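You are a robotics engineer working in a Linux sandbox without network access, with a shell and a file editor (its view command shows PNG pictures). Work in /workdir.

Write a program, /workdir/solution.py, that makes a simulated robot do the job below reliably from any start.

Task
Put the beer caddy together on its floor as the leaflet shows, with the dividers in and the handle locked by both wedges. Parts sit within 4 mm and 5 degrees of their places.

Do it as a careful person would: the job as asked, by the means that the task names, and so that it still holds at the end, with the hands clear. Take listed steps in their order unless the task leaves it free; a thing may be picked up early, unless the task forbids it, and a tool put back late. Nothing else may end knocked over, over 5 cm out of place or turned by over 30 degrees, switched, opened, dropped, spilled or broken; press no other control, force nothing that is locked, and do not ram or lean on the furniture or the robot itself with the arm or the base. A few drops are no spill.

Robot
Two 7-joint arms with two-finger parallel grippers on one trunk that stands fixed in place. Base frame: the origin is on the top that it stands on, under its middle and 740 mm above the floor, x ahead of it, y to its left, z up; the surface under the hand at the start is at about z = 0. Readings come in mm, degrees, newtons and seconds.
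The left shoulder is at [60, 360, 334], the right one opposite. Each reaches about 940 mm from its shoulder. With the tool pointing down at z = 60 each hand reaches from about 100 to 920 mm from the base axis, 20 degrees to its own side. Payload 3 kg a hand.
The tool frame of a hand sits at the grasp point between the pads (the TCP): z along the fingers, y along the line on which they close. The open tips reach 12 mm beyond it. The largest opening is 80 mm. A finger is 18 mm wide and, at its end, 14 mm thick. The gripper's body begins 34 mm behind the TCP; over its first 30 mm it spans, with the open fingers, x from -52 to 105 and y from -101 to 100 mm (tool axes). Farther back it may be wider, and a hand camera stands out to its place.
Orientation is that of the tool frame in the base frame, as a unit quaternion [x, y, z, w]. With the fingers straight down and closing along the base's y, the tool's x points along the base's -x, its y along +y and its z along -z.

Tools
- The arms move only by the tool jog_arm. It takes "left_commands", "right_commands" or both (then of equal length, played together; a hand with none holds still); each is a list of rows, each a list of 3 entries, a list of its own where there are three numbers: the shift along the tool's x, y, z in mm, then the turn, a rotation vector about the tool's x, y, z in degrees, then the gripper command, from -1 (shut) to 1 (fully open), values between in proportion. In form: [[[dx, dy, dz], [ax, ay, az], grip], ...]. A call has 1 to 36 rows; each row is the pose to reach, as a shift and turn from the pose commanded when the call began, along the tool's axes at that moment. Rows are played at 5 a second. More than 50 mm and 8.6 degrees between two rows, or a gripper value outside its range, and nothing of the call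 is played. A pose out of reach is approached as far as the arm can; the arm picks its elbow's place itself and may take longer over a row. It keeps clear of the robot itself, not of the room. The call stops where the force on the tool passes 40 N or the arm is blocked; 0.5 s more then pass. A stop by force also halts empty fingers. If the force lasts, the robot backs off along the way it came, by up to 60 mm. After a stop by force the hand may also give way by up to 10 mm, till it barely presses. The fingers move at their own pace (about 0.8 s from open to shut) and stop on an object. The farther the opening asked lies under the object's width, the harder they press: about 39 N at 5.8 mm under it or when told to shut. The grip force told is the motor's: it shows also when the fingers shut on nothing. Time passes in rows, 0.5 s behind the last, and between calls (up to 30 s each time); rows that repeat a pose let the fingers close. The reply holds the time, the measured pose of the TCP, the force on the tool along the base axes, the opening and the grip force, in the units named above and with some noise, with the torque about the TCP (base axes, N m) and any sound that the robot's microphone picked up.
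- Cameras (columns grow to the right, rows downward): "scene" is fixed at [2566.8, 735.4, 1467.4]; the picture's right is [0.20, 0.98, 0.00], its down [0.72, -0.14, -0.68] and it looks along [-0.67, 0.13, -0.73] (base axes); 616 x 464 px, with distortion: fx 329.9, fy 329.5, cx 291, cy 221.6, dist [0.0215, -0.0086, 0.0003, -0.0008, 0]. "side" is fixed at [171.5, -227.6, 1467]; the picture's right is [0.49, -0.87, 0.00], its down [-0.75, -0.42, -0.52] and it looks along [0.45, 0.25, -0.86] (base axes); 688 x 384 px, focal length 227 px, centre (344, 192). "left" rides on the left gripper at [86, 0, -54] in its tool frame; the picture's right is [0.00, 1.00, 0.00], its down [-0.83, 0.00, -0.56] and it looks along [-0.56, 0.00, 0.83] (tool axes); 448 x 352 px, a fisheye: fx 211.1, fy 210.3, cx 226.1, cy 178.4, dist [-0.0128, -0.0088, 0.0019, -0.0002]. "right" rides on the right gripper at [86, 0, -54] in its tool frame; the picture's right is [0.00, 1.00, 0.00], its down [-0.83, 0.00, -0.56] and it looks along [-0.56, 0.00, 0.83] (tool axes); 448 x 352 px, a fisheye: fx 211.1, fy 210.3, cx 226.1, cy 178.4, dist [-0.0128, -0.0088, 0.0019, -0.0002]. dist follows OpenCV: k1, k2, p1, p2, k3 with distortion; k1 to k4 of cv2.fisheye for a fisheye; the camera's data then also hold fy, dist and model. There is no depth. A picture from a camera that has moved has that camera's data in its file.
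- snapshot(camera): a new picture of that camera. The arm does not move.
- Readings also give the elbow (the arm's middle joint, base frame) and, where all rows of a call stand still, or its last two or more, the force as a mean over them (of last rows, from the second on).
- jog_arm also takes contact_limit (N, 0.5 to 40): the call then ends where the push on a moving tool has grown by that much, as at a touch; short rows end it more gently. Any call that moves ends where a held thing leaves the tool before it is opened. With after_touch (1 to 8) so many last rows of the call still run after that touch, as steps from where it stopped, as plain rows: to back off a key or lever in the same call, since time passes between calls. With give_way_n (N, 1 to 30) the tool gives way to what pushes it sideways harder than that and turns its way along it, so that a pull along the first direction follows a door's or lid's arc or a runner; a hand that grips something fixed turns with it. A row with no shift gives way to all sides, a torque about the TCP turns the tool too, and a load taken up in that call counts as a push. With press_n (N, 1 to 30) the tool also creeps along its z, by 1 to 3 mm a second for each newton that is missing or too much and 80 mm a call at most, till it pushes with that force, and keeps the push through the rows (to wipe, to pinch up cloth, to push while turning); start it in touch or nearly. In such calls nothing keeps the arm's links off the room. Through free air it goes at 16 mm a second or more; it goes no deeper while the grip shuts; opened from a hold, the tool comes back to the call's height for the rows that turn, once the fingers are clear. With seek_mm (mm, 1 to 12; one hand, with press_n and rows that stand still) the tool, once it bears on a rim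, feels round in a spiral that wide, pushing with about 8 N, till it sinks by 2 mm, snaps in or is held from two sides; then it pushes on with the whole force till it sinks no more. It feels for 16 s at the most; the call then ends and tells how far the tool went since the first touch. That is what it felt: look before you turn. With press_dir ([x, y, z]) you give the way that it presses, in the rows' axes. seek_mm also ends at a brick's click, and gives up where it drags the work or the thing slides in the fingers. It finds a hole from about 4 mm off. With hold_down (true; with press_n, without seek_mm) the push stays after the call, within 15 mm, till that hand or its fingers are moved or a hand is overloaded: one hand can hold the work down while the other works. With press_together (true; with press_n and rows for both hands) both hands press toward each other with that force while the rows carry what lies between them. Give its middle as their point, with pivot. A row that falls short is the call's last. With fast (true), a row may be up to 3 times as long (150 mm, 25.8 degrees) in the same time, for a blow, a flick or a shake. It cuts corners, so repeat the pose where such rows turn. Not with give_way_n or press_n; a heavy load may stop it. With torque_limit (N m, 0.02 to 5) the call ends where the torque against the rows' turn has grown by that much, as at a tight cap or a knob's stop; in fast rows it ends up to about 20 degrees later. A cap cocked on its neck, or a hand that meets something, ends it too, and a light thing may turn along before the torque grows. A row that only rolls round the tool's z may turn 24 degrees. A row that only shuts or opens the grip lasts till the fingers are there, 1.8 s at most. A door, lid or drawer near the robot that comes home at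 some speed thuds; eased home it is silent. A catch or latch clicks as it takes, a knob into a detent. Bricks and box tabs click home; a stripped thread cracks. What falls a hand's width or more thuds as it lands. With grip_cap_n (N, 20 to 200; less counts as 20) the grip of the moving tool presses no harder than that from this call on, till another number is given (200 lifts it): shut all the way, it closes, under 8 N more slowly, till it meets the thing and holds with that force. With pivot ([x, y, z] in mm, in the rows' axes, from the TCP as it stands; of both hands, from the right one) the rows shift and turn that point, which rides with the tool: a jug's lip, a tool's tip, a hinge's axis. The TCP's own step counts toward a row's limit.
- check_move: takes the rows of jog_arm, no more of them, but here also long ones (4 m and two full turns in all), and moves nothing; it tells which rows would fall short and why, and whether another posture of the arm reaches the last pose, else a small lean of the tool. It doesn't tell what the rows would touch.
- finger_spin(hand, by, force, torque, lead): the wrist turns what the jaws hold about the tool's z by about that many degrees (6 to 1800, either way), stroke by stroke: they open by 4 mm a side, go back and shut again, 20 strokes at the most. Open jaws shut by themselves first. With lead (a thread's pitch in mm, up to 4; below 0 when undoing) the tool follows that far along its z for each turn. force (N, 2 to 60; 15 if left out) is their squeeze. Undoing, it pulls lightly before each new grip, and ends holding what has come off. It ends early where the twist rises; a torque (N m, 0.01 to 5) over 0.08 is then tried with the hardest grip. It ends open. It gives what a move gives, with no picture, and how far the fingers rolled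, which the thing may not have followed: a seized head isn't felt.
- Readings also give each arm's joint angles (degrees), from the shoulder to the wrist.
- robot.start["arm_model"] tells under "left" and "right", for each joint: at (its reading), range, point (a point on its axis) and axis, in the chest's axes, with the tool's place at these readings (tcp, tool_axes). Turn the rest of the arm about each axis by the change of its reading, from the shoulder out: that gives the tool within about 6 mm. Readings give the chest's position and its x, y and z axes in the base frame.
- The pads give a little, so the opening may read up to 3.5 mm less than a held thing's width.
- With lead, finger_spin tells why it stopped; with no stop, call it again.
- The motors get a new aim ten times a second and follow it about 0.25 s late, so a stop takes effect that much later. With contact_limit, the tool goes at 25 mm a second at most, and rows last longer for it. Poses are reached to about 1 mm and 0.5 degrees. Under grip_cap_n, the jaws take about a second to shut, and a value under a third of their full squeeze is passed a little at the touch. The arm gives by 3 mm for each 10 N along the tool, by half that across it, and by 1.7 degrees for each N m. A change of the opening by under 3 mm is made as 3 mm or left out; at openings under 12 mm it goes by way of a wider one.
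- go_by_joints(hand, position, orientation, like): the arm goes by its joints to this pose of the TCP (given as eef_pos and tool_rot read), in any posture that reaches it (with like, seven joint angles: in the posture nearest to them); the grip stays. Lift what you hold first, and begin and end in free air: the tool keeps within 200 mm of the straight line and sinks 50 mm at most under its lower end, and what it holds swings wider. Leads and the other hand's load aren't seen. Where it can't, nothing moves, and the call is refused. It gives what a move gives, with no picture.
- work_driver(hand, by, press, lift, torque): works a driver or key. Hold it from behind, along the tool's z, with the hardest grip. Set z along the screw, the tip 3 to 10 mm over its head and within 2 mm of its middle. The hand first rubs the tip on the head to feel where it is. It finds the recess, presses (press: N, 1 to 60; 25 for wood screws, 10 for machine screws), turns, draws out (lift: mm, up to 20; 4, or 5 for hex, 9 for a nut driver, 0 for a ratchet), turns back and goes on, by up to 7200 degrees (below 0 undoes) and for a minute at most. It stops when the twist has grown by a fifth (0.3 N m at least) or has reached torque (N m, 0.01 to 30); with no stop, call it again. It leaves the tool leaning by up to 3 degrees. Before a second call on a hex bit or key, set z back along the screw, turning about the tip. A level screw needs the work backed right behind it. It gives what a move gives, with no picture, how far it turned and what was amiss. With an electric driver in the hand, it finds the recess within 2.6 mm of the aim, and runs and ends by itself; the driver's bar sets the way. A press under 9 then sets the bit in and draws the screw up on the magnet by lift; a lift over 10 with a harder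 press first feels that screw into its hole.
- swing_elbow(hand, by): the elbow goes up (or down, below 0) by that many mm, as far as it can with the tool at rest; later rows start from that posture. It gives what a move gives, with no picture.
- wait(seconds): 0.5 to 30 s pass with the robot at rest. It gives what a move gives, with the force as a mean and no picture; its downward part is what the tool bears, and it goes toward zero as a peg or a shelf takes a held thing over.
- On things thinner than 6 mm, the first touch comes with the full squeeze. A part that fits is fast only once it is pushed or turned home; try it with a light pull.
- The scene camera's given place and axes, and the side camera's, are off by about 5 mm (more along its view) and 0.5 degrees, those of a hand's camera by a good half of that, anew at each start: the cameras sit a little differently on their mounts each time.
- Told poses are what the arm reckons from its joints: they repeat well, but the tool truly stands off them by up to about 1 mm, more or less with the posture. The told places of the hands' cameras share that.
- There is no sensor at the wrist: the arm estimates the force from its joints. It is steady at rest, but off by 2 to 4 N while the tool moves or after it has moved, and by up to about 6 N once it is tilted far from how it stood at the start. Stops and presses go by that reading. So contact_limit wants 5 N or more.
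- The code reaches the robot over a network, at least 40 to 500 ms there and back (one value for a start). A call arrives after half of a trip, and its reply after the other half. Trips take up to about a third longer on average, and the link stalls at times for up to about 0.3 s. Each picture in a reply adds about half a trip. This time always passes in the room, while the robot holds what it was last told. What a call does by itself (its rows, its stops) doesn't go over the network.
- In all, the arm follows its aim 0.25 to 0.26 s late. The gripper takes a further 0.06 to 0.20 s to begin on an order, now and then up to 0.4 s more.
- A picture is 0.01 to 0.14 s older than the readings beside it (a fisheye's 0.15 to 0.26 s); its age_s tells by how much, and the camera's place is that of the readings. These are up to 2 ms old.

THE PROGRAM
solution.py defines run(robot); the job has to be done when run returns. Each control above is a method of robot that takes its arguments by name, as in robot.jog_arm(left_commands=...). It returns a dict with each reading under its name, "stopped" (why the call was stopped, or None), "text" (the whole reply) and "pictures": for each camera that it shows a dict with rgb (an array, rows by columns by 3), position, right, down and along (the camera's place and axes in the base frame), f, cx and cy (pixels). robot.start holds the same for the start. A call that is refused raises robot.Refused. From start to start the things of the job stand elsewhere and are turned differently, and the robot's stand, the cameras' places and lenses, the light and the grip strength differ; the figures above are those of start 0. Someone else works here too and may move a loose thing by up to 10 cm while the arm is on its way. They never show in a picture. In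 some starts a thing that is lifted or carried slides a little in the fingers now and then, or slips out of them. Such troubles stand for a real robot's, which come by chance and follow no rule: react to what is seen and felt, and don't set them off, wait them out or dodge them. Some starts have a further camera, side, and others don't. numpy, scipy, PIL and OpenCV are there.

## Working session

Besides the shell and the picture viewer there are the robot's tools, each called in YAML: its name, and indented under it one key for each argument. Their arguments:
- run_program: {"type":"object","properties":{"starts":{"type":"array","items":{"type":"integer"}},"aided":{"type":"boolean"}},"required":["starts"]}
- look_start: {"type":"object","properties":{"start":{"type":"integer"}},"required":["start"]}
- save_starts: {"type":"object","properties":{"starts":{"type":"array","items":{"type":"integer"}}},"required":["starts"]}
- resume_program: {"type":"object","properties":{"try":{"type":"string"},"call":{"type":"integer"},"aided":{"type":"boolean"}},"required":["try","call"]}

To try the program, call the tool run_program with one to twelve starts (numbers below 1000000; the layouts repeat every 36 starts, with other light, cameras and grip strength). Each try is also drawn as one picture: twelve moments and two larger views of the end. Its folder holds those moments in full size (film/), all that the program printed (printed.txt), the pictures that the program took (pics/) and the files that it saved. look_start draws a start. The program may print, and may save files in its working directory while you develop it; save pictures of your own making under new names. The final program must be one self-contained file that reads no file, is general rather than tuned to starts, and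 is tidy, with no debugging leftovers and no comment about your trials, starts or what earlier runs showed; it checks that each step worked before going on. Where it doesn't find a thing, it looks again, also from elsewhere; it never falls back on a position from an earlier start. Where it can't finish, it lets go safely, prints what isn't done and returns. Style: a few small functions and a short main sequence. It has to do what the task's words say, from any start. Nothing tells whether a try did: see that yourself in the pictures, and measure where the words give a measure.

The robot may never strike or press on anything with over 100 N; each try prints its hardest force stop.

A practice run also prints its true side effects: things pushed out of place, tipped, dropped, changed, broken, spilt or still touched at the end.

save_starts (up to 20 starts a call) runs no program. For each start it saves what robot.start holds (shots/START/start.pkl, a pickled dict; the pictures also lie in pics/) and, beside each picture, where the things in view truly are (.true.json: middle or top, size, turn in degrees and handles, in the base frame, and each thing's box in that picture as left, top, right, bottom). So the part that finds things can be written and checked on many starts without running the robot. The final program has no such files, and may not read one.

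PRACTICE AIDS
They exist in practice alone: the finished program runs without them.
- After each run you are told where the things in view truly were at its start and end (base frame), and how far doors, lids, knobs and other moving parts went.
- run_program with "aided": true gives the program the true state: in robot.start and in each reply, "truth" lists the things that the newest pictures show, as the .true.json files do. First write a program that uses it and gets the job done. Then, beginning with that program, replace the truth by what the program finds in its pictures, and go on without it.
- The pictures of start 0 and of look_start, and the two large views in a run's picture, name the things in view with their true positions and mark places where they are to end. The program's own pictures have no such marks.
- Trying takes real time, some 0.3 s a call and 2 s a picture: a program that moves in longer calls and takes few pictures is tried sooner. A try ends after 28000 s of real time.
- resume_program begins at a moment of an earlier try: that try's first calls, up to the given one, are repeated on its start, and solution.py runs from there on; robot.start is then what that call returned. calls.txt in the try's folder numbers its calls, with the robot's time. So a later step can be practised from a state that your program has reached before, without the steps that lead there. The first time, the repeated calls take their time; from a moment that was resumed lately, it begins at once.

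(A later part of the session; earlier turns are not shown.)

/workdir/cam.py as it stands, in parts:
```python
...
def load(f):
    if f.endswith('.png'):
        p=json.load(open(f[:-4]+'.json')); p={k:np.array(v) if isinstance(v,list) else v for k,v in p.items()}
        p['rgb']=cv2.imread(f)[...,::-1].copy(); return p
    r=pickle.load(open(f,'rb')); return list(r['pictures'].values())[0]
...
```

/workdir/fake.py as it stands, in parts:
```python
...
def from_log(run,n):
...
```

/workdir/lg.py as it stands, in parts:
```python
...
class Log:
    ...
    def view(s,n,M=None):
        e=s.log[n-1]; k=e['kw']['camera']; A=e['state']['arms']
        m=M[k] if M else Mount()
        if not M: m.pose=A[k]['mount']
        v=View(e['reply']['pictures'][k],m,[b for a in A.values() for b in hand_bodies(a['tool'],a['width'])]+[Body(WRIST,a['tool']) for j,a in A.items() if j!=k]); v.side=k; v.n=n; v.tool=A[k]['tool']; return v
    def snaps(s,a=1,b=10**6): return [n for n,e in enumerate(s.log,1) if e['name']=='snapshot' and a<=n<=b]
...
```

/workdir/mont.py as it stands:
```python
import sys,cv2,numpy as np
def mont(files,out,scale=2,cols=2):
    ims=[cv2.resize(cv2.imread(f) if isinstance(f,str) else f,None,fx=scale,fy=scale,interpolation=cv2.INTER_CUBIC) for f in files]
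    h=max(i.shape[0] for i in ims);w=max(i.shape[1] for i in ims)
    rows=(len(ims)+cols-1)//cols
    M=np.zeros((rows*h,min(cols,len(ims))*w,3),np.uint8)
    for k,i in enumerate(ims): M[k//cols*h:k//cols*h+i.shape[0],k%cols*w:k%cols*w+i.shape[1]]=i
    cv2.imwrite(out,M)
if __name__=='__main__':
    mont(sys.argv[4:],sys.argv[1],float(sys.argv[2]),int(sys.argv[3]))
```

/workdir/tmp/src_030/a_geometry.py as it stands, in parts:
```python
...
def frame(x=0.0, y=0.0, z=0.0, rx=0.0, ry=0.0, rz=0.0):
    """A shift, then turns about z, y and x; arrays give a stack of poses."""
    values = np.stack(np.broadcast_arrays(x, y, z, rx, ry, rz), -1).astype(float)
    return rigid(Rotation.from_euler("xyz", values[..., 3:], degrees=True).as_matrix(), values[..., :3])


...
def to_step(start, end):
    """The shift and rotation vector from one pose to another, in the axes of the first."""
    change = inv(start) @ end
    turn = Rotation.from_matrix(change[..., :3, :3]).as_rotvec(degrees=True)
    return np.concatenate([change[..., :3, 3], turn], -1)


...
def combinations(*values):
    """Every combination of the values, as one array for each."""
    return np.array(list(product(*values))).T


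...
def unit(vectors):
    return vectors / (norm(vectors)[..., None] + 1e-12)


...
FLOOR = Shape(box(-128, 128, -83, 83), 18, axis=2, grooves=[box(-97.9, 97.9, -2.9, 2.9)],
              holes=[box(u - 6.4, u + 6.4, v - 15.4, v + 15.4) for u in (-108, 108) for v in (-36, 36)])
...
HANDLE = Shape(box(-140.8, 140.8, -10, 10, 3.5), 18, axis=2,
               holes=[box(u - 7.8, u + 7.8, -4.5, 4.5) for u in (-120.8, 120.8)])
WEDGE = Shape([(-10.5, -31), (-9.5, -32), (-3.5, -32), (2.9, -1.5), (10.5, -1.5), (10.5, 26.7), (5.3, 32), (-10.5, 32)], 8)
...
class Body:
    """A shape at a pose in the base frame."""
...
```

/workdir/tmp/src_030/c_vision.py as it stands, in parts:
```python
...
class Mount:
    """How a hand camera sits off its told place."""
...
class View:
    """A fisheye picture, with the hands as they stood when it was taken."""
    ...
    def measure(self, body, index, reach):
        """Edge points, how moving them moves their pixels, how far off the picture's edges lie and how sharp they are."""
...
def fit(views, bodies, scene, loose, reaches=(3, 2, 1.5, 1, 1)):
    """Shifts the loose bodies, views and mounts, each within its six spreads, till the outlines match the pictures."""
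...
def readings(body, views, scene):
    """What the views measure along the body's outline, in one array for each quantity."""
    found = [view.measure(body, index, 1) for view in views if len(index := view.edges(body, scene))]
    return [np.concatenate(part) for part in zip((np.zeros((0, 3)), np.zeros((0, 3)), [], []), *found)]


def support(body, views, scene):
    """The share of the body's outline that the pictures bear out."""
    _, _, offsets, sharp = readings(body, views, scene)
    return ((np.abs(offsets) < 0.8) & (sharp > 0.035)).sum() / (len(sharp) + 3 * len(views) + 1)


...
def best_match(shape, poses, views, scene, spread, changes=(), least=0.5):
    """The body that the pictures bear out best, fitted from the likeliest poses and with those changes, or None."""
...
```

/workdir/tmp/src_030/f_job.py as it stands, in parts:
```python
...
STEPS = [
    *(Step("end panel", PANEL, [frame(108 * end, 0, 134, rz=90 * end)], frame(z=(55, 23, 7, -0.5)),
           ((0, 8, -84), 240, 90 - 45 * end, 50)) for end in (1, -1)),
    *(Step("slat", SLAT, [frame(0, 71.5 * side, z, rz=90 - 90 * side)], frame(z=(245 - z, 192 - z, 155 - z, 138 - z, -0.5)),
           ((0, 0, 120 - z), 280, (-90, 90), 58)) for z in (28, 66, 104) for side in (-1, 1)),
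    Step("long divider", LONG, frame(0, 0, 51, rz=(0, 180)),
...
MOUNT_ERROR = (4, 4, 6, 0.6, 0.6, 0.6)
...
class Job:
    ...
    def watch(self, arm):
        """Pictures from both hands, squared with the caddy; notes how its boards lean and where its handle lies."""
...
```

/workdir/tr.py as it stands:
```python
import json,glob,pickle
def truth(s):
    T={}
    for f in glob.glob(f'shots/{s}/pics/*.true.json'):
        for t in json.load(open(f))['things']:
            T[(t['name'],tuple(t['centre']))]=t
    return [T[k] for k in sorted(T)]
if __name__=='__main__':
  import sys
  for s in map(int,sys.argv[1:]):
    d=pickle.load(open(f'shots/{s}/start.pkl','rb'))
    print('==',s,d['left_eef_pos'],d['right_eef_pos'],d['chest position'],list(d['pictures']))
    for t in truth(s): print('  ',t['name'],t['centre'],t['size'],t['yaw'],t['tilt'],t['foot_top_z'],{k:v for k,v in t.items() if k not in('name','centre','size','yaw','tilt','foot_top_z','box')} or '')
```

View /workdir/tmp/ends30.png

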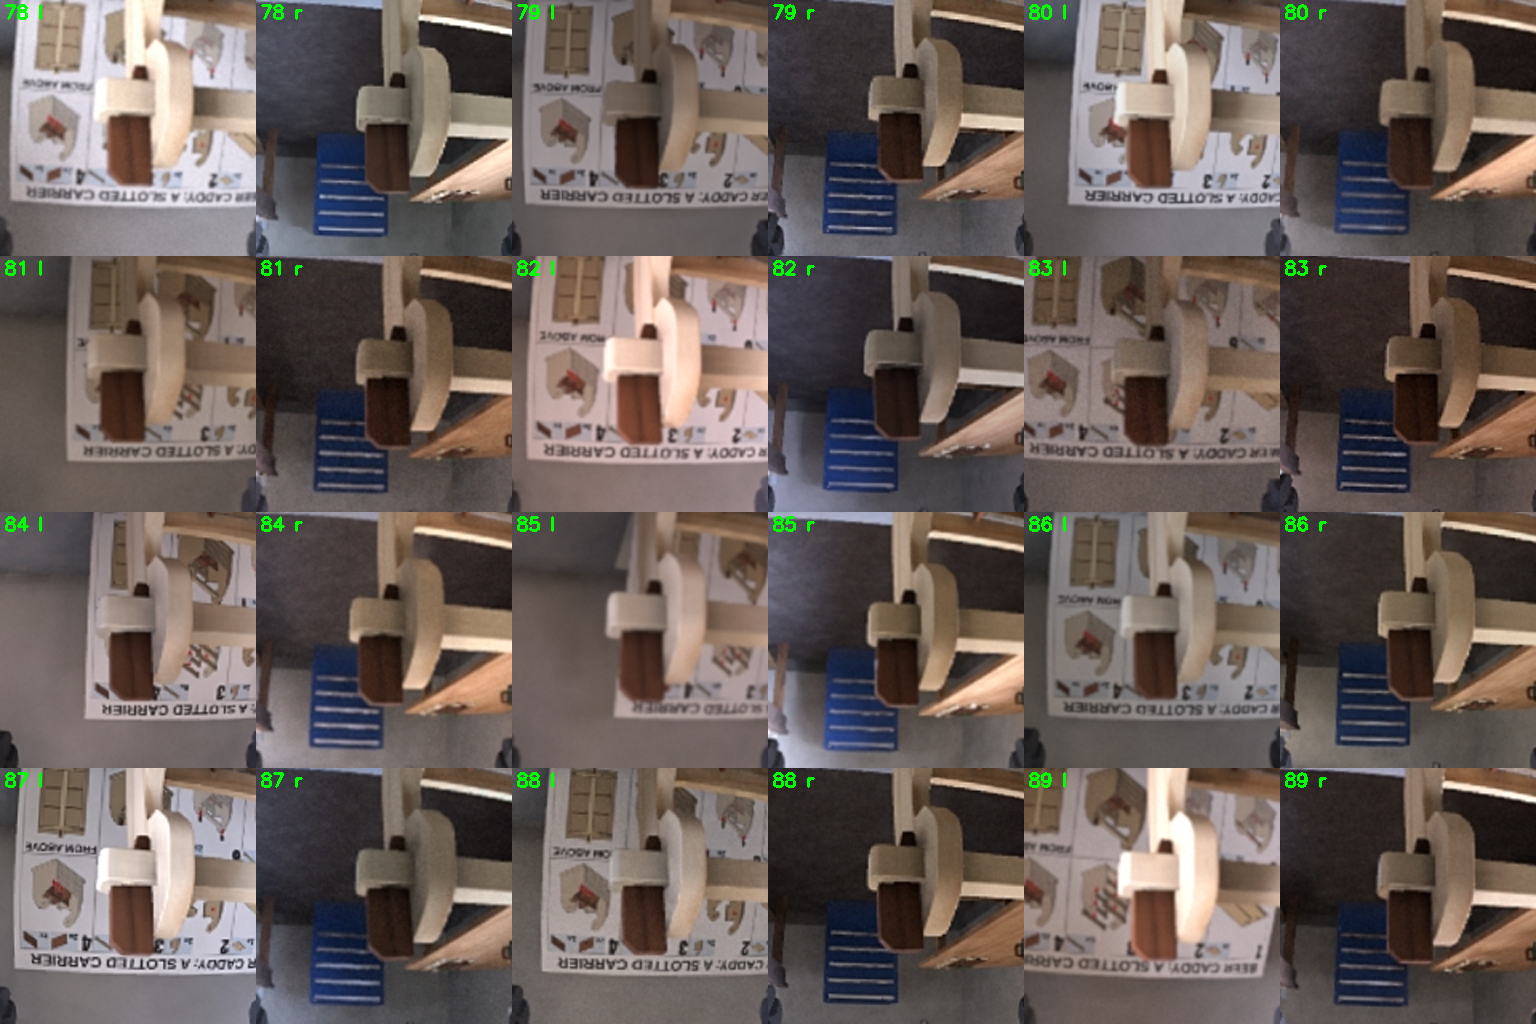

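```bash
cd /workdir && cat > t_end.py <<'E'
# measures the wedges' tilt in a try's last two hand-camera pictures
from dev import *
import json,io,contextlib
from PIL import Image
for d in sorted(glob.glob('runs/'+sys.argv[1])):
    fs=sorted(glob.glob(d+'/pics/*.png'),key=lambda f:int(f.split('/')[-1].split('_')[0]))[-2:]
    F=frame(560,-165,9); B=[Body(FLOOR,F)]+[Body(s.shape,F@s.goals[0]) for s in STEPS]; out=[]
    for f,w in zip(fs,B[-2:]):
        p=json.load(open(f[:-3]+'json')); p['rgb']=np.array(Image.open(f).convert('RGB')); v=View(p,Mount(),[])
        with contextlib.redirect_stdout(io.StringIO()):
            fit([v],B[:-2],B,{v.mount:MOUNT_ERROR},(6,5,4,3,2,1.5,1,1))
            x,t=combinations(range(-4,5),range(-9,6,2))
            s=best_match(WEDGE,w.pose@frame(x,ry=t),[v],set(B)-{w},(2,1,1,.5,4,.5),frame(ry=(3,-3)),0.2)
        out.append(s and (to_step(w.pose,s.pose).round(1).tolist(),round(float(support(s,[v],set(B)-{w})),2)))
    print(d[5:],*out)
E
python t_end.py '030*'
```

```text
030_start78 ([0.2, -0.8, 0.7, 0.1, -1.6, -0.1], 0.79) ([0.6, -0.1, 0.4, 0.0, -1.1, -0.1], 0.83)
030_start79 ([0.1, -0.2, 0.8, -0.0, 0.0, -0.0], 0.76) ([-0.4, -0.1, -1.5, 0.0, -2.0, -0.0], 0.7)
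030_start80 ([0.2, -0.1, 0.4, 0.1, -1.3, -0.1], 0.74) ([0.4, -0.2, 0.6, -0.0, -0.9, -0.0], 0.77)
030_start81 ([0.1, -0.2, 0.5, 0.1, -0.8, -0.1], 0.83) ([0.6, -0.3, -1.0, 0.1, -0.3, -0.1], 0.73)
030_start82 ([-0.0, -0.7, 0.2, 0.0, -1.5, -0.1], 0.84) ([0.8, -0.4, -1.2, 0.0, -2.3, 0.0], 0.65)
030_start83 ([0.3, -0.3, 0.2, 0.1, -1.5, -0.1], 0.88) ([0.2, -0.1, -0.8, 0.1, 0.2, -0.0], 0.71)
030_start84 ([0.3, -0.3, 0.7, 0.1, -1.0, -0.1], 0.86) ([0.5, -0.2, 0.3, 0.0, -1.4, -0.0], 0.78)
030_start85 ([-0.6, 0.3, 0.5, 0.0, -0.4, -0.0], 0.69) ([-0.6, -0.1, 0.1, 0.1, -0.4, -0.0], 0.76)
030_start86 ([0.4, -0.5, 0.8, 0.0, -1.6, -0.1], 0.76) ([0.7, -0.3, -1.4, 0.0, -0.7, -0.1], 0.8)
030_start87 ([0.1, -0.4, 0.5, 0.1, -1.1, -0.1], 0.84) ([0.9, 0.1, -1.3, -0.0, -2.6, -0.0], 0.85)
030_start88 ([0.3, -0.1, 0.2, 0.1, -1.6, -0.1], 0.81) ([1.0, 0.1, -1.1, 0.1, -1.8, -0.1], 0.74)
030_start89 ([-0.7, 0.2, -0.1, 0.0, -0.7, -0.0], 0.64) ([0.2, 0.0, -0.8, 0.0, 0.2, 0.0], 0.77)
```

```bash
cd /workdir && cmp solution.py runs/030_start84/solution.py && echo same; for s in 79 83 84 89; do echo "-- $s"; cat runs/030_start$s/printed.txt; awk 'NF>4' runs/030_start$s/calls.txt | cut -c1-110 | head -24; done; ls runs/030_start84/film
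```

```text
same
-- 79
Setback: the part does not go in.
-- 83
Setback: the fingers missed the part.
-- 84
Setback: the part slipped out of the fingers.
Setback: the part does not go in.
Setback: the part does not go in.
Setback: the part does not go in.
Setback: the part does not go in.
Setback: the part does not go in.
-- 89
Setback: the part slipped out of the fingers.
00_0s.png
01_57s.png
02_132s.png
03_215s.png
04_338s.png
05_517s.png
06_803s.png
07_993s.png
08_1226s.png
09_1508s.png
10_1863s.png
11_2208s.png
```

View /workdir/runs/030_start84/film.png

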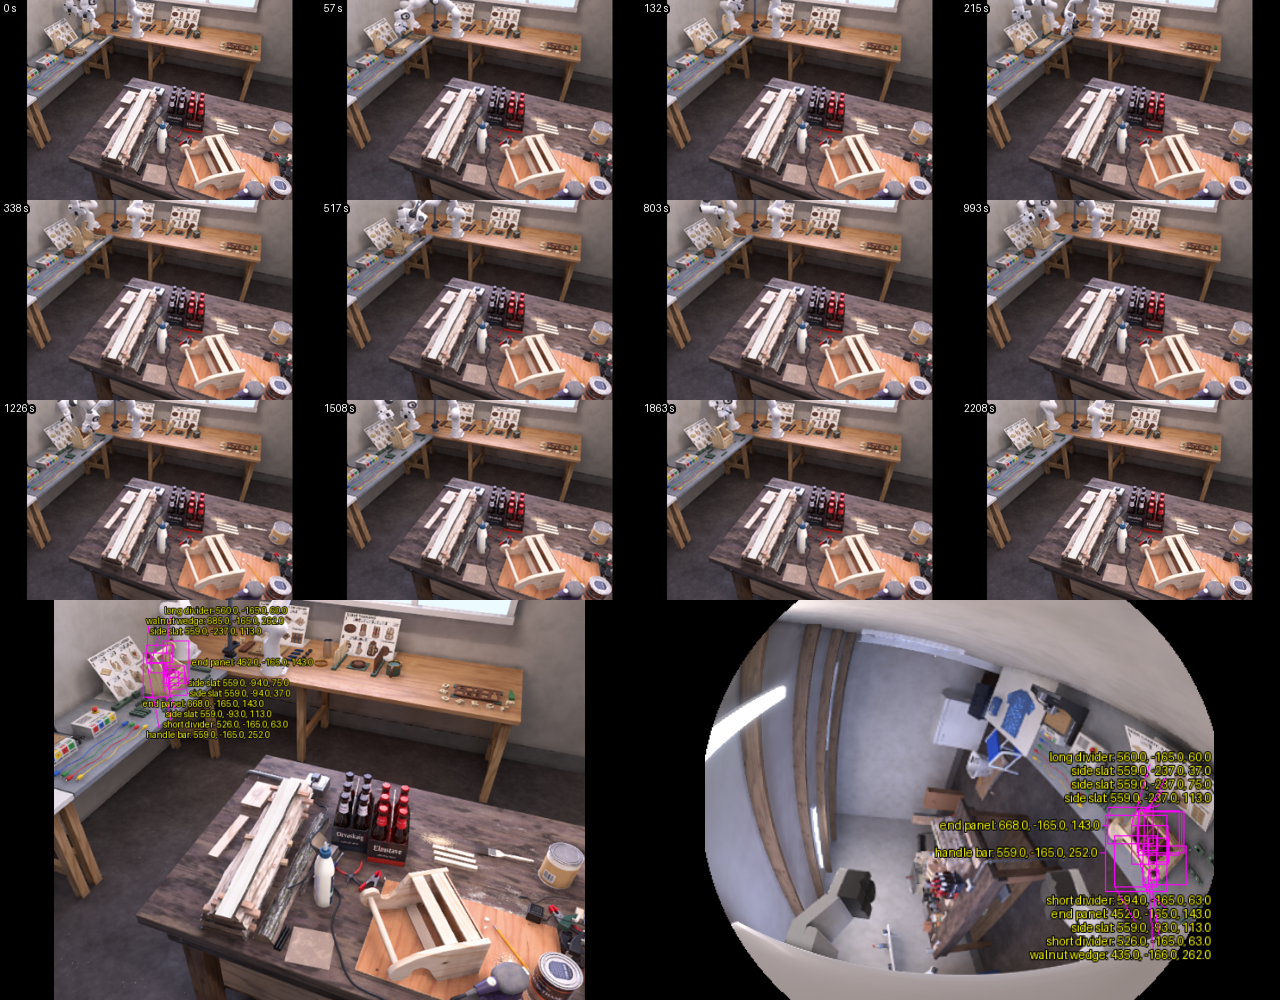

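```bash
cd /workdir && cat > t_seq.py <<'E'
import glob,json,sys,numpy as np
fs=sorted(glob.glob(f'/workdir/runs/{sys.argv[1]}/pics/*.json'),key=lambda f:int(f.split('/')[-1].split('_')[0]))
print(len(fs)); last={}; out=[]
for f in fs:
    p=json.load(open(f)); n,k=f.split('/')[-1][:-5].split('_')
    out.append(f"{n}{k[0]}{np.round(p['position']).astype(int).tolist()}".replace(' ',''))
print(' '.join(out[int(sys.argv[2]):int(sys.argv[3]):int(sys.argv[4])]))
E
python t_seq.py 030_start84 14 2000 3
```

```text
346
047l[503,-152,227] 062r[521,-70,226] 090l[385,49,439] 103r[616,-333,441] 122r[668,30,95] 129l[550,275,212] 149l[568,36,245] 159r[669,-252,316] 165l[568,35,245] 176l[192,-300,388] 192l[452,-87,349] 198r[728,-352,211] 209l[452,-87,381] 229r[493,-236,335] 235l[658,31,308] 245r[492,-236,228] 251l[658,31,308] 263r[377,-115,154] 296l[617,-93,315] 302r[561,-378,307] 312l[626,-93,208] 325r[457,-287,576] 350r[502,-93,259] 356l[652,158,212] 365r[503,-93,97] 373l[652,158,212] 389r[562,-219,634] 415r[491,-237,283] 421l[560,48,308] 430r[492,-237,157] 438l[560,48,308] 454l[724,-10,427] 474l[627,-93,283] 480r[560,-378,307] 489l[627,-94,157] 496r[560,-378,307] 511r[331,-264,440] 531r[630,-237,283] 537l[561,47,308] 546r[630,-236,195] 554l[561,47,308] 569l[724,-9,429] 590l[482,-94,273] 596r[560,-378,307] 605l[483,-94,186] 613r[560,-378,307] 629r[561,-399,275] 638l[493,-164,191] 644r[561,-399,275] 655l[487,-95,429] 671l[253,218,952] 686l[456,0,330] 696r[595,-320,195] 702l[456,-1,330] 712r[594,-320,253] 727r[451,-90,560] 733l[678,43,524] 751l[526,-12,236] 757r[664,-329,330] 767l[526,-12,151] 774r[664,-329,330] 793r[613,-304,353] 806l[518,-39,515] 823l[627,-13,295] 833r[270,-164,294] 840l[627,-13,295] 852r[273,-164,294] 859l[627,-13,295] 870r[274,-165,294] 877l[627,-13,295] 900r[487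,-138,456] 918r[613,-304,354] 927l[107,-165,314] 935r[631,-343,337] 944l[340,-165,313] 954r[785,-292,373] 974l[391,-215,179] 990l[430,-86,380] 996r[306,-388,391] 1007l[433,-87,374] 1014r[306,-388,391] 1025l[432,-86,374] 1032r[306,-388,391] 1043l[431,-86,374] 1051r[306,-388,391] 1066l[431,-85,418] 1072r[307,-388,392] 1082l[433,-85,373] 1089r[307,-388,392] 1100l[432,-85,373] 1107r[307,-388,392] 1119l[434,-84,373] 1126r[307,-388,392] 1141l[336,-38,374] 1148r[306,-388,392] 1157l[434,-84,372] 1164r[306,-388,392] 1175l[434,-84,371] 1183r[306,-388,392] 1194l[433,-84,371] 1201r[306,-388,392] 1212l[436,-84,372] 1223r[677,-378,342] 1259l[304,11,343] 1266r[390,-418,392] 1275l[433,-82,364] 1282r[390,-418,392] 1298r[729,-215,178] 1313r[689,-84,379] 1319l[730,90,392] 1360l[408,-7,323]
```

```bash
cd /workdir && python - <<'E'
import cv2,glob,numpy as np,json
fs=sorted(glob.glob('/workdir/runs/030_start84/pics/*.png'),key=lambda f:int(f.split('/')[-1].split('_')[0]))
N=lambda f:int(f.split('/')[-1].split('_')[0])
R=[f for f in fs if 980<N(f)<1295 and 'right' in f]
print(len(R)); T=[]
for f in R[:10]+R[10:-8:6]+R[-8:]:
    im=cv2.imread(f)[108:248,156:296]; im=cv2.resize(im,(256,256),interpolation=cv2.INTER_CUBIC)[::-1,::-1].copy(); cv2.putText(im,f'{N(f)}',(4,18),0,.6,(0,255,0),2); T.append(im)
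T+= [T[0]*0]*(-len(T)%6)
cv2.imwrite('/workdir/tmp/m.png',np.vstack([np.hstack(T[k:k+6]) for k in range(0,len(T),6)]))
print(' '.join(f"{N(f)}{np.round(json.load(open(f[:-3]+'json'))['position'],1).tolist()}".replace(' ','') for f in fs if 980<N(f)<1295 and 'left' in f))
E
```

```text
46
985[431.5,-87.3,420.5] 990[430.2,-86.1,379.6] 995[430.7,-86.4,374.5] 1001[431.9,-85.8,373.9] 1007[433.0,-87.0,374.2] 1013[432.5,-86.2,374.0] 1019[430.9,-86.1,374.1] 1025[432.2,-86.1,374.2] 1031[431.8,-87.1,374.0] 1037[432.4,-85.6,374.2] 1043[430.6,-86.5,373.8] 1050[431.8,-85.4,373.3] 1060[335.9,-37.6,374.1] 1066[431.3,-84.7,417.6] 1071[432.5,-84.5,378.5] 1076[432.9,-84.5,372.5] 1082[432.7,-85.4,372.7] 1088[433.0,-85.3,372.7] 1094[431.8,-85.0,372.6] 1100[432.1,-85.1,372.6] 1106[433.1,-85.0,372.3] 1113[432.9,-86.3,372.6] 1119[434.2,-84.3,372.7] 1125[434.0,-84.8,372.7] 1131[435.8,-84.5,372.2] 1141[336.5,-37.5,374.2] 1147[431.2,-82.9,417.2] 1152[432.3,-83.9,376.1] 1157[434.0,-83.9,371.5] 1163[434.6,-84.1,371.3] 1169[434.2,-84.8,371.2] 1175[434.5,-83.5,371.4] 1182[433.0,-83.8,371.4] 1188[433.7,-83.9,371.3] 1194[433.2,-84.2,371.3] 1200[433.2,-82.6,372.1] 1206[433.1,-84.1,371.8] 1212[436.1,-84.2,372.0] 1222[314.7,-275.2,373.2] 1241[302.7,10.5,342.1] 1259[303.5,11.0,343.0] 1265[431.7,-82.6,417.2] 1270[431.3,-82.4,376.8] 1275[433.3,-82.2,363.6] 1281[431.3,-82.4,416.9] 1292[335.7,-37.8,373.7]
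```

View /workdir/tmp/m.png

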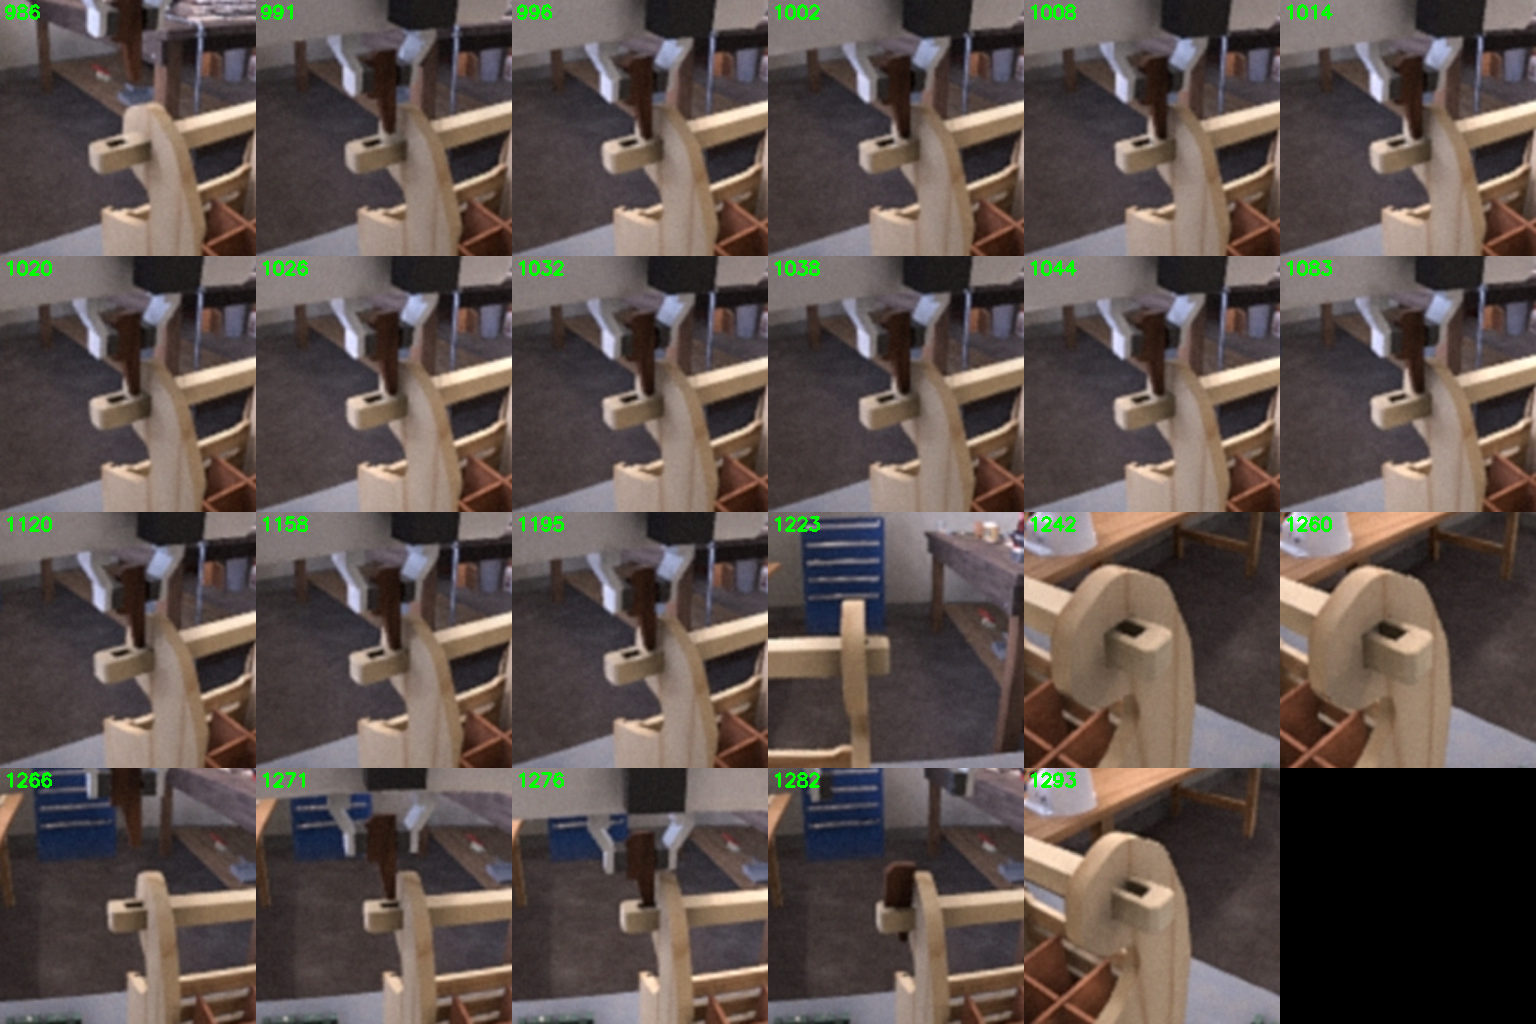

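```bash
cd /workdir && python t_seq.py 030_start84 185 240 1; python - <<'E'
import cv2,glob,numpy as np,json
fs=sorted(glob.glob('/workdir/runs/030_start84/pics/*.png'),key=lambda f:int(f.split('/')[-1].split('_')[0]))
N=lambda f:int(f.split('/')[-1].split('_')[0])
T=[]
for f in [f for f in fs if 933<N(f)<975 or N(f) in (1060,1061,1141,1142,1222,1223)]:
    im=cv2.imread(f)[56:296,104:344]; im=cv2.resize(im,(384,384),interpolation=cv2.INTER_CUBIC)[::-1,::-1].copy(); cv2.putText(im,f'{N(f)}',(4,18),0,.6,(0,255,0),2); T.append(im)
T+= [T[0]*0]*(-len(T)%4)
cv2.imwrite('/workdir/tmp/m.png',np.vstack([np.hstack(T[k:k+4]) for k in range(0,len(T),4)]))
T=[]
for f in [f for f in fs if 785<N(f)<935][:36]:
    im=cv2.imread(f)[56:296,104:344]; im=cv2.resize(im,(256,256),interpolation=cv2.INTER_CUBIC)[::-1,::-1].copy(); cv2.putText(im,f'{N(f)}',(4,18),0,.6,(0,255,0),2); T.append(im)
T+= [T[0]*0]*(-len(T)%6)
cv2.imwrite('/workdir/tmp/m2.png',np.vstack([np.hstack(T[k:k+6]) for k in range(0,len(T),6)]))
E
```

```text
346
751l[526,-12,236] 752r[664,-329,330] 756l[526,-12,210] 757r[664,-329,330] 761l[526,-12,193] 762r[664,-329,330] 767l[526,-12,151] 768r[664,-329,330] 773l[527,-11,267] 774r[664,-329,330] 778l[593,28,131] 792l[253,-165,338] 793r[613,-304,353] 801l[454,-57,491] 802r[407,-310,490] 806l[518,-39,515] 807r[579,-274,576] 822r[264,-163,317] 823l[627,-13,295] 827r[269,-164,292] 828l[627,-13,295] 833r[270,-164,294] 834l[627,-13,295] 839r[271,-163,293] 840l[627,-13,295] 846r[272,-164,294] 847l[627,-13,295] 852r[273,-164,294] 853l[627,-13,295] 858r[273,-163,294] 859l[627,-13,295] 864r[274,-163,294] 865l[627,-13,295] 870r[274,-165,294] 871l[627,-13,295] 876r[273,-164,295] 877l[627,-13,295] 882r[275,-164,293] 883l[627,-13,295] 900r[487,-138,456] 901l[271,-72,370] 917l[80,-165,338]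 918r[613,-304,354] 922l[83,-166,314] 923r[613,-304,354] 927l[107,-165,314] 928r[613,-304,354] 934l[295,-165,314] 935r[631,-343,337] 939l[320,-165,313] 940r[631,-343,337] 944l[340,-165,313] 945r[631,-343,337] 953l[336,-37,374] 954r[785,-292,373]
```

View /workdir/tmp/m.png

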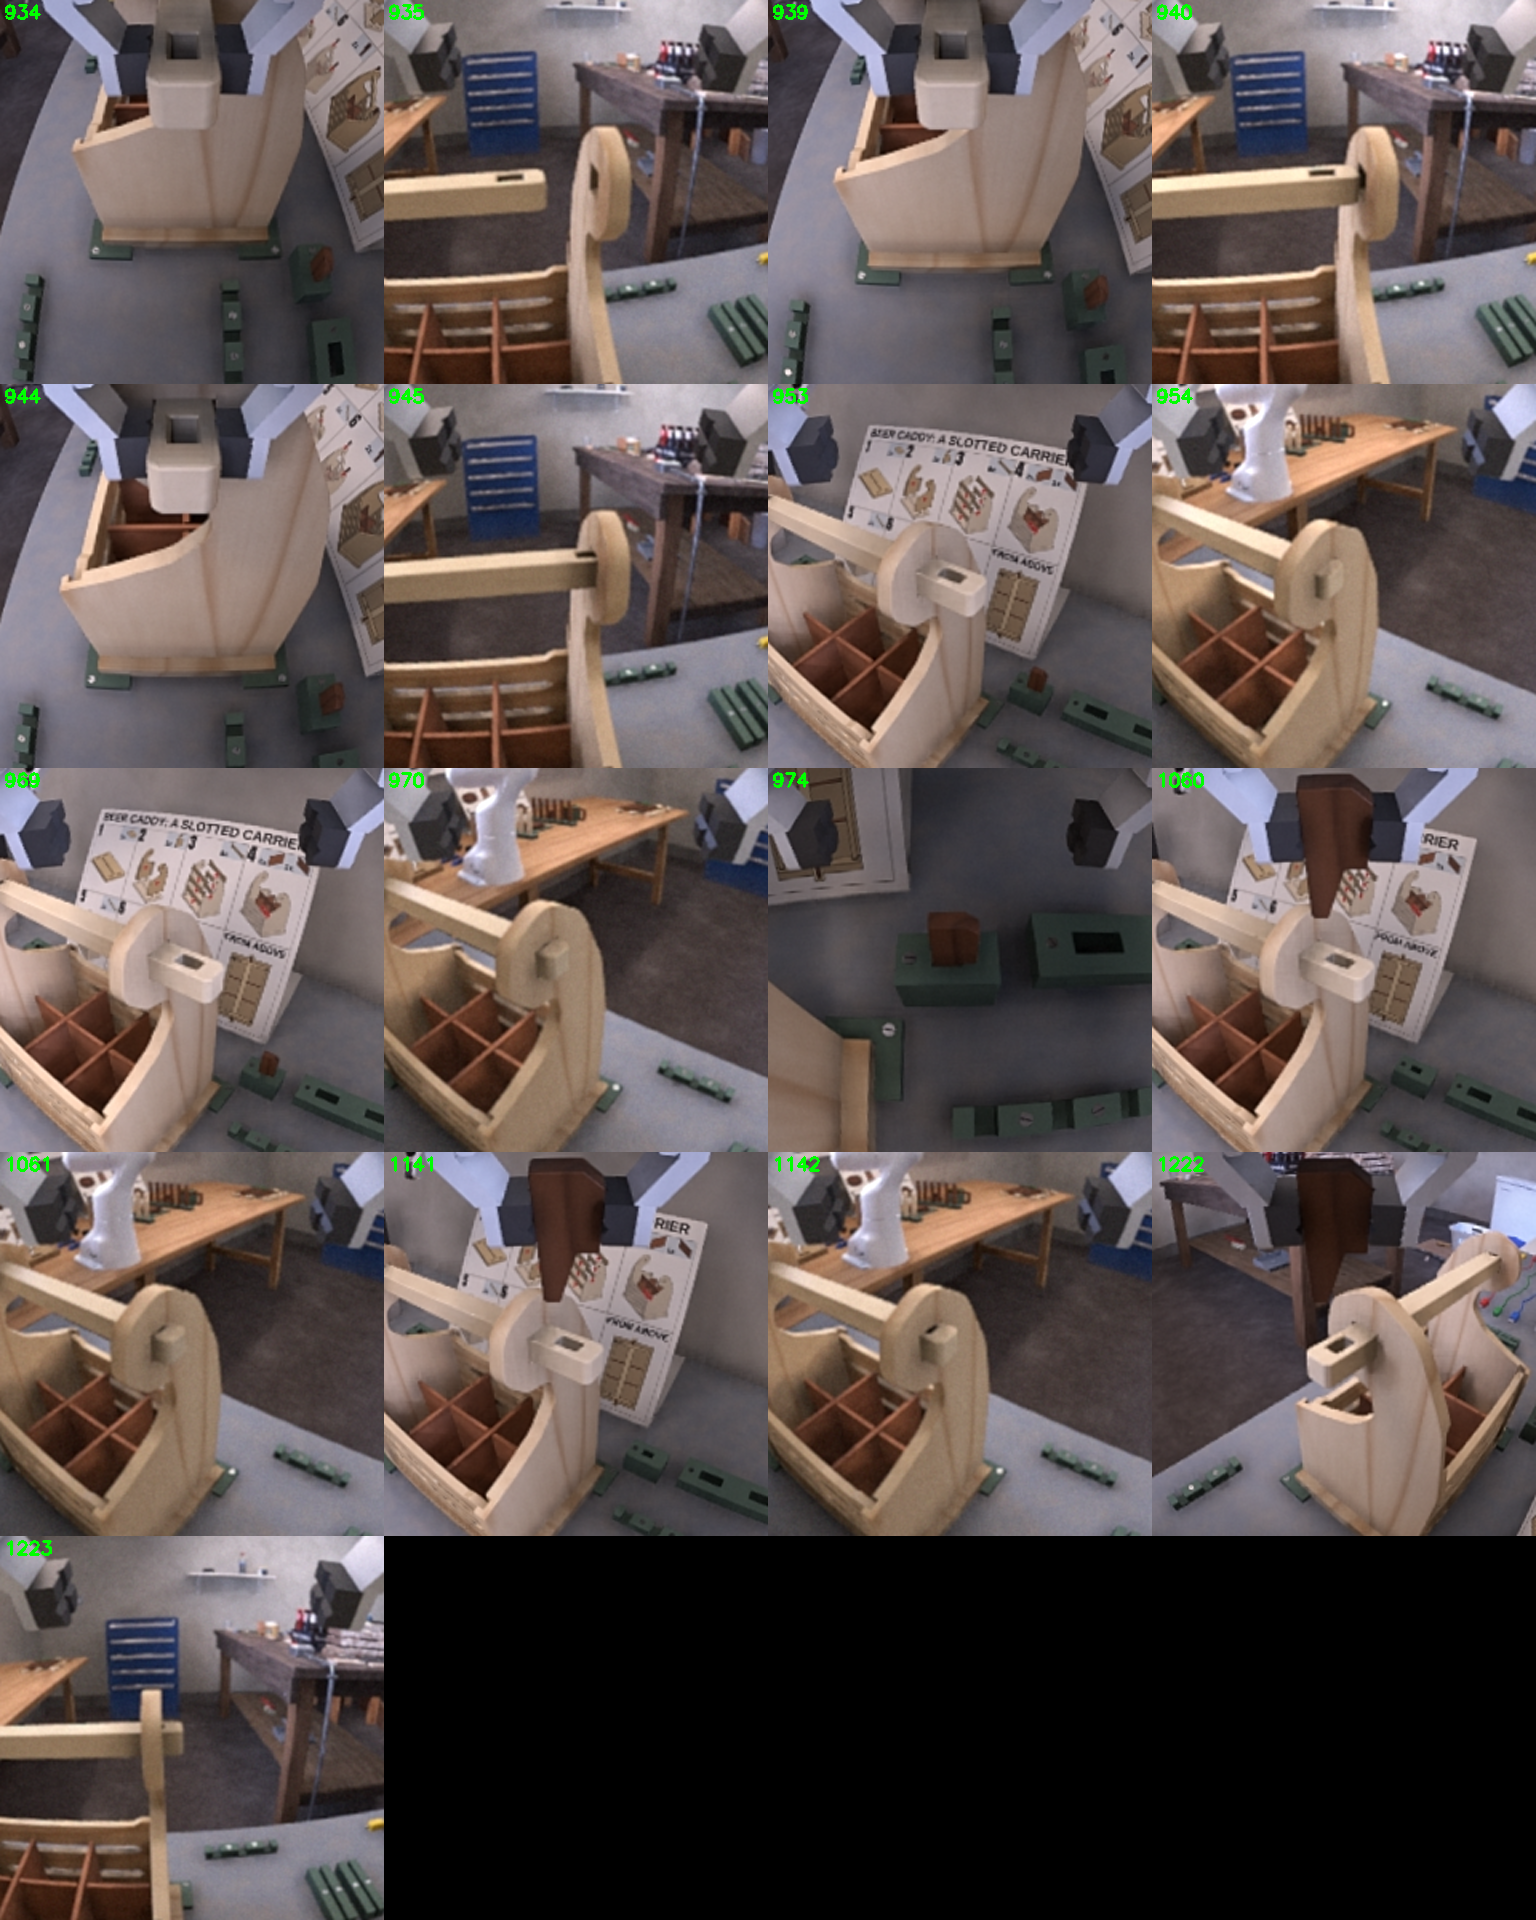

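View /workdir/tmp/m2.png

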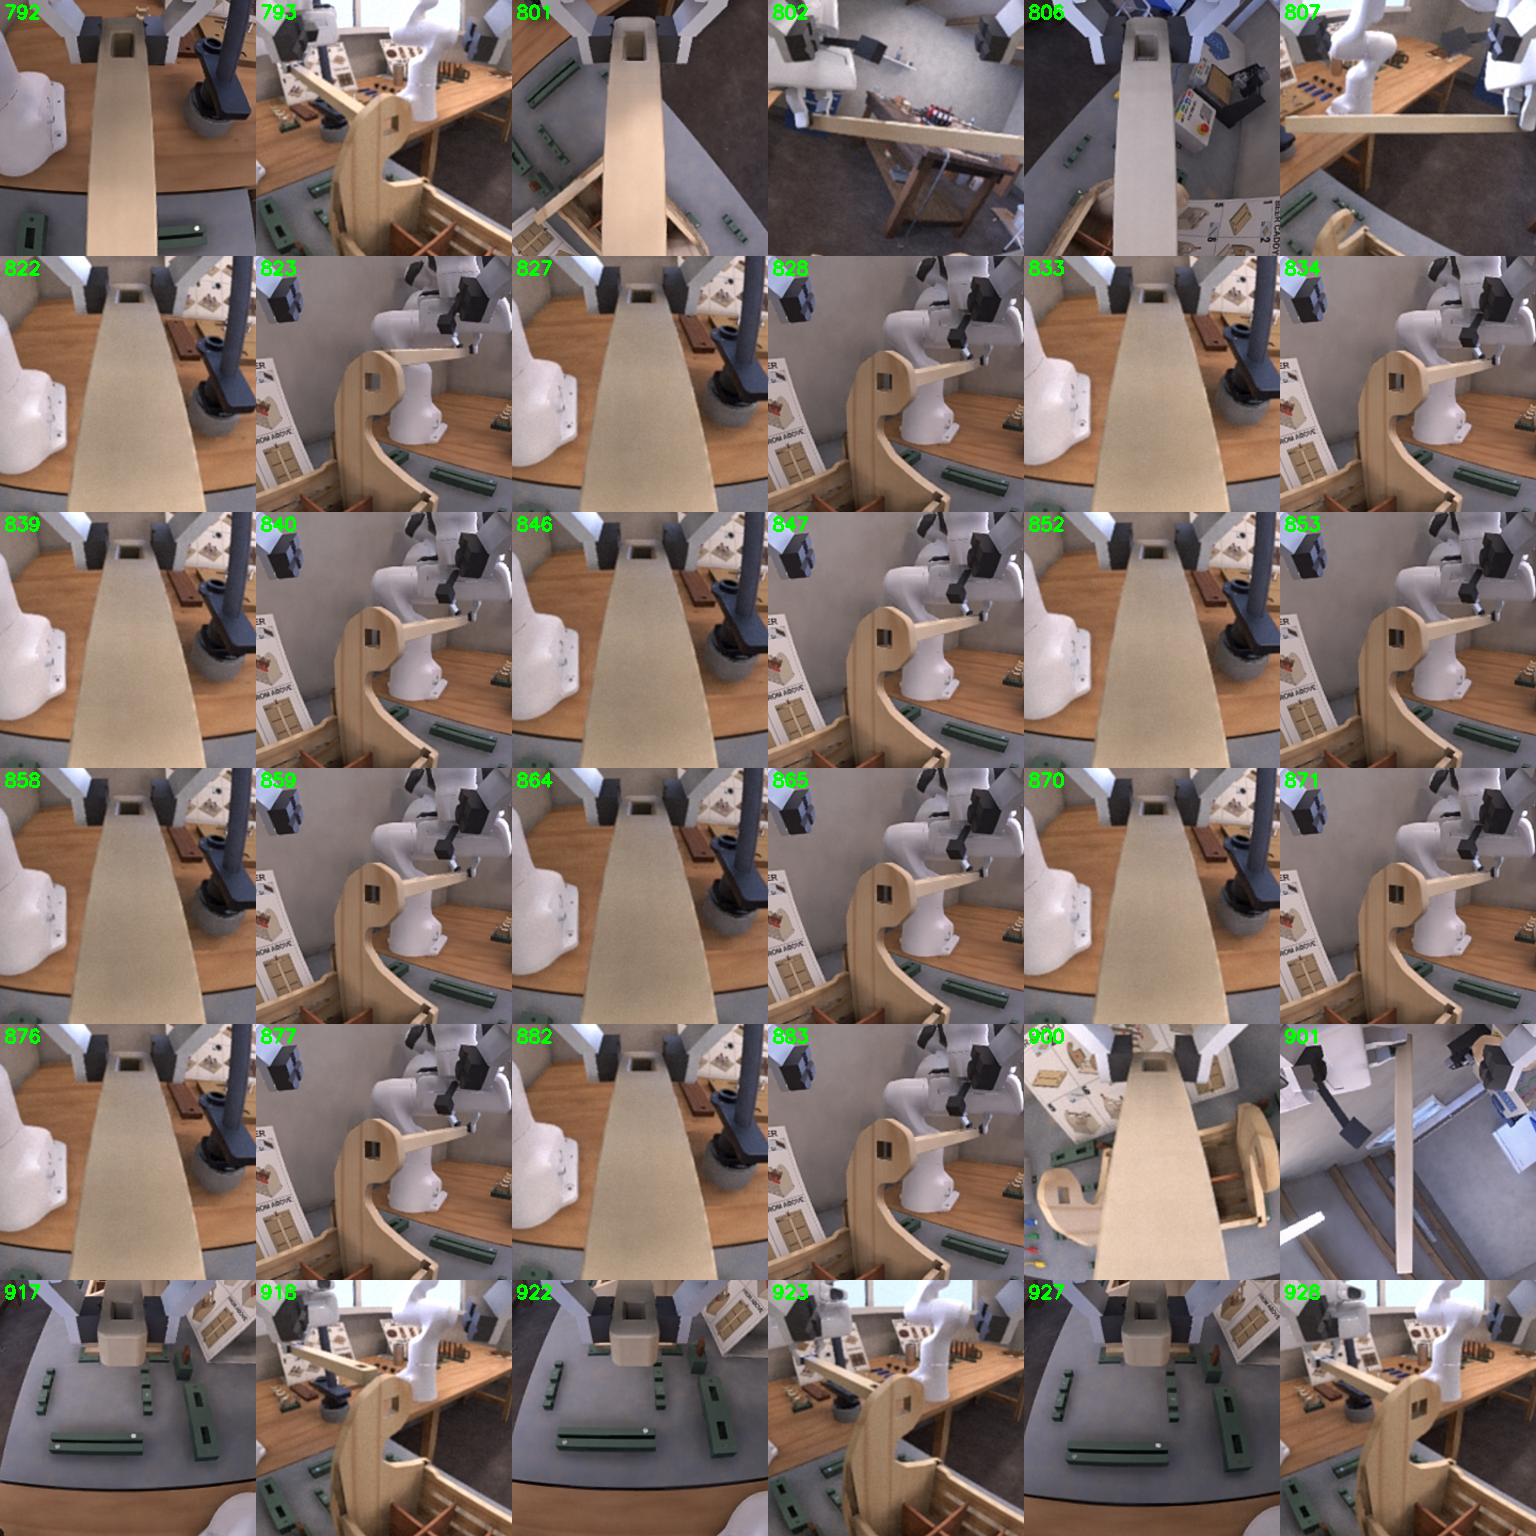

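```bash
cd /workdir && cat > t_hl.py <<'E'
from fake import *
from lg import Log
import lg, io, contextlib
def feed(J,L,ns):
    it=iter(ns); J.look=lambda *arms:[L.view(next(it)) for a in arms]
def quick(L,run,n):
    old=lg.Log; lg.Log=lambda r:L
    try: return from_log(run,n)[0]
    finally: lg.Log=old
X=np.arange(-30,30.1,0.5)
def scan(body,views,scene):
    S=[]
    for x in X:
        points, rates, offsets, sharp = readings(Body(body.shape, body.pose@frame(x)), views, set(scene) - {body})
        telling=(unit(rates)@body.pose[:3,0])**2
        S.append(telling @ (np.exp(-offsets ** 2) * np.minimum(sharp / 0.1, 1) - 0.2))
    return np.array(S)
for d in sorted(glob.glob('runs/'+sys.argv[1])):
    run=d.split('/')[1]
    try: L=Log(run)
    except Exception as e: continue
    print(run[9:],end=' ')
    for n in L.snaps():
        e=L.log[n-1]; w=e['where']
        if L.log[n-2]['name']=='snapshot': continue
        if 'measure' in w:
            st=e['state']
            if not any(a['load'] is not None and st['scene'][a['load']][0]=='HANDLE' for a in st['arms'].values()): continue
            J=quick(L,run,n); arm=next(a for a in J.arms if a.load); feed(J,L,[n,n+1]); V=J.watch(arm); J.watch=lambda a:V
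            with contextlib.redirect_stdout(io.StringIO()): J.measure(arm)
            b=arm.load; tag='a' if 'advance' in w else 'm'
        elif 'centre_handle' in w:
            J=quick(L,run,n); feed(J,L,[n,n+1]); V=J.watch(J.left); b=next(b for b in J.built if b.shape is HANDLE); tag='c'
        else: continue
        S=scan(b,V,J.scene); near=np.abs(X)<=2.5
        print(f'{tag}{S[near].max():.0f}/{S[~near].max():.0f}'+(f'@{X[S.argmax()]}' if abs(X[S.argmax()])>1 else ''),end=' ',flush=True)
    print()
E
(timeout 570 python t_hl.py '027*' > tmp/fa.txt 2>&1 & timeout 570 python t_hl.py '028*' > tmp/fb.txt 2>&1; wait); cat tmp/fa.txt tmp/fb.txt
```

```text
52 m7/5 a6/1 m2/1 a2/3@9.5 a2/1 a5/5@27.0 a4/2@2.0 a4/4@15.5 c5/2 c6/2 
57 m11/1 a5/2 m2/1 a2/3@11.5 a5/1 a4/3 a2/3@7.5 a5/4 c5/3 c3/3@-30.0 
58 m7/1 a5/1 m2/1 a1/3@10.5 a2/1 a5/5 a3/3@2.5 a4/3 c6/3 c7/4 
59 m8/1 a4/2 m1/1@1.5 a1/3@22.0 a4/4@2.5 a4/3 a3/3@15.5 a3/4@18.0 c6/3 c6/2 c7/3 
60 m9/2 a5/1 
61 m7/1 a5/1 m2/1 a1/3@20.5 a4/2 a5/3 a3/4@15.5 a4/3 c6/6 c7/3 c6/3 c6/4 
63 m8/2 a5/2 m1/1 a1/3@22.0 a3/2@2.0 a4/3 a2/3@15.5 a2/3@13.0 c4/2 c5/2 
64 m7/2 a6/1 m2/1 a2/3@10.0 a4/2@1.5 a5/4 a3/4@15.5 a5/4 c10/6 c9/4 c10/5 c7/2 c9/5 c12/8 c7/3 c10/8 
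65 m9/2 a4/3 m2/1 a1/3@22.5 a3/4@3.5 a4/3 a3/3@15.0 a3/3@30.0 c7/5 c7/4 c7/5 
66 m5/2 a6/1 m2/1 a2/3@9.0 a2/1@2.5 a5/4 a3/3@2.0 a3/4@12.5 c2/1 c-0/1@-28.0 c4/3 c2/1 
67 m7/2 a5/1 m2/1 a3/1 a3/1 a4/4 a3/3 a5/3 c6/3 c6/3 c6/2 
68 m5/2 a5/1 m1/1 a1/3@21.0 a4/4@3.0 a4/3 a2/4@14.5 a4/3 c4/2 c8/5 
69 m8/2 a5/1 m2/1 a2/3@21.5 a2/1 a5/3 a2/4@13.5 a5/3 c6/1 c4/1 
70 m8/1 a7/2 m2/1 a2/4@21.0 a2/2@-4.5 a6/3 a2/3@14.0 a1/3@9.5 c2/1 c3/1 
71 m6/2 a5/1 m1/1 a1/3@10.5 a3/2@1.5 a7/4 a3/4@15.0 a4/4@-18.5 c7/3 c5/3 
72 m10/1 a4/1@1.5 m2/1 a2/4@10.0 a3/1 a7/3 a2/2@-1.5 a3/3@12.0 c7/5 c4/4@-25.0 
73 m11/3 a9/1 m2/1 a2/3@21.0 a3/1 a6/3 a2/2@16.5 a2/3@26.0 c5/2 c4/2@1.5 c2/2@-2.5 c3/2 c4/2 
74 m8/1 a6/2 m2/1 a2/3@22.0 a4/1 a3/3 a3/3@16.0 a2/3@11.0 c5/3 c-2/5@5.0 c6/3 c4/3 
75 m11/1 a6/2 m1/1 a2/4@10.0 a2/2 a5/5 a2/2@15.0 a4/3@1.5 c7/3 c6/4 
76 m10/1 a4/2 m1/1@16.0 a1/3@11.5 a3/4@3.5 a5/2 a2/4@14.0 a4/4 c5/3 c7/3 c5/2 
77 m9/1 a7/2 m2/1 a2/2@10.5 a2/1@1.5 a5/5 a2/3@4.0 a4/4 c3/2 c3/3@-25.5 
```

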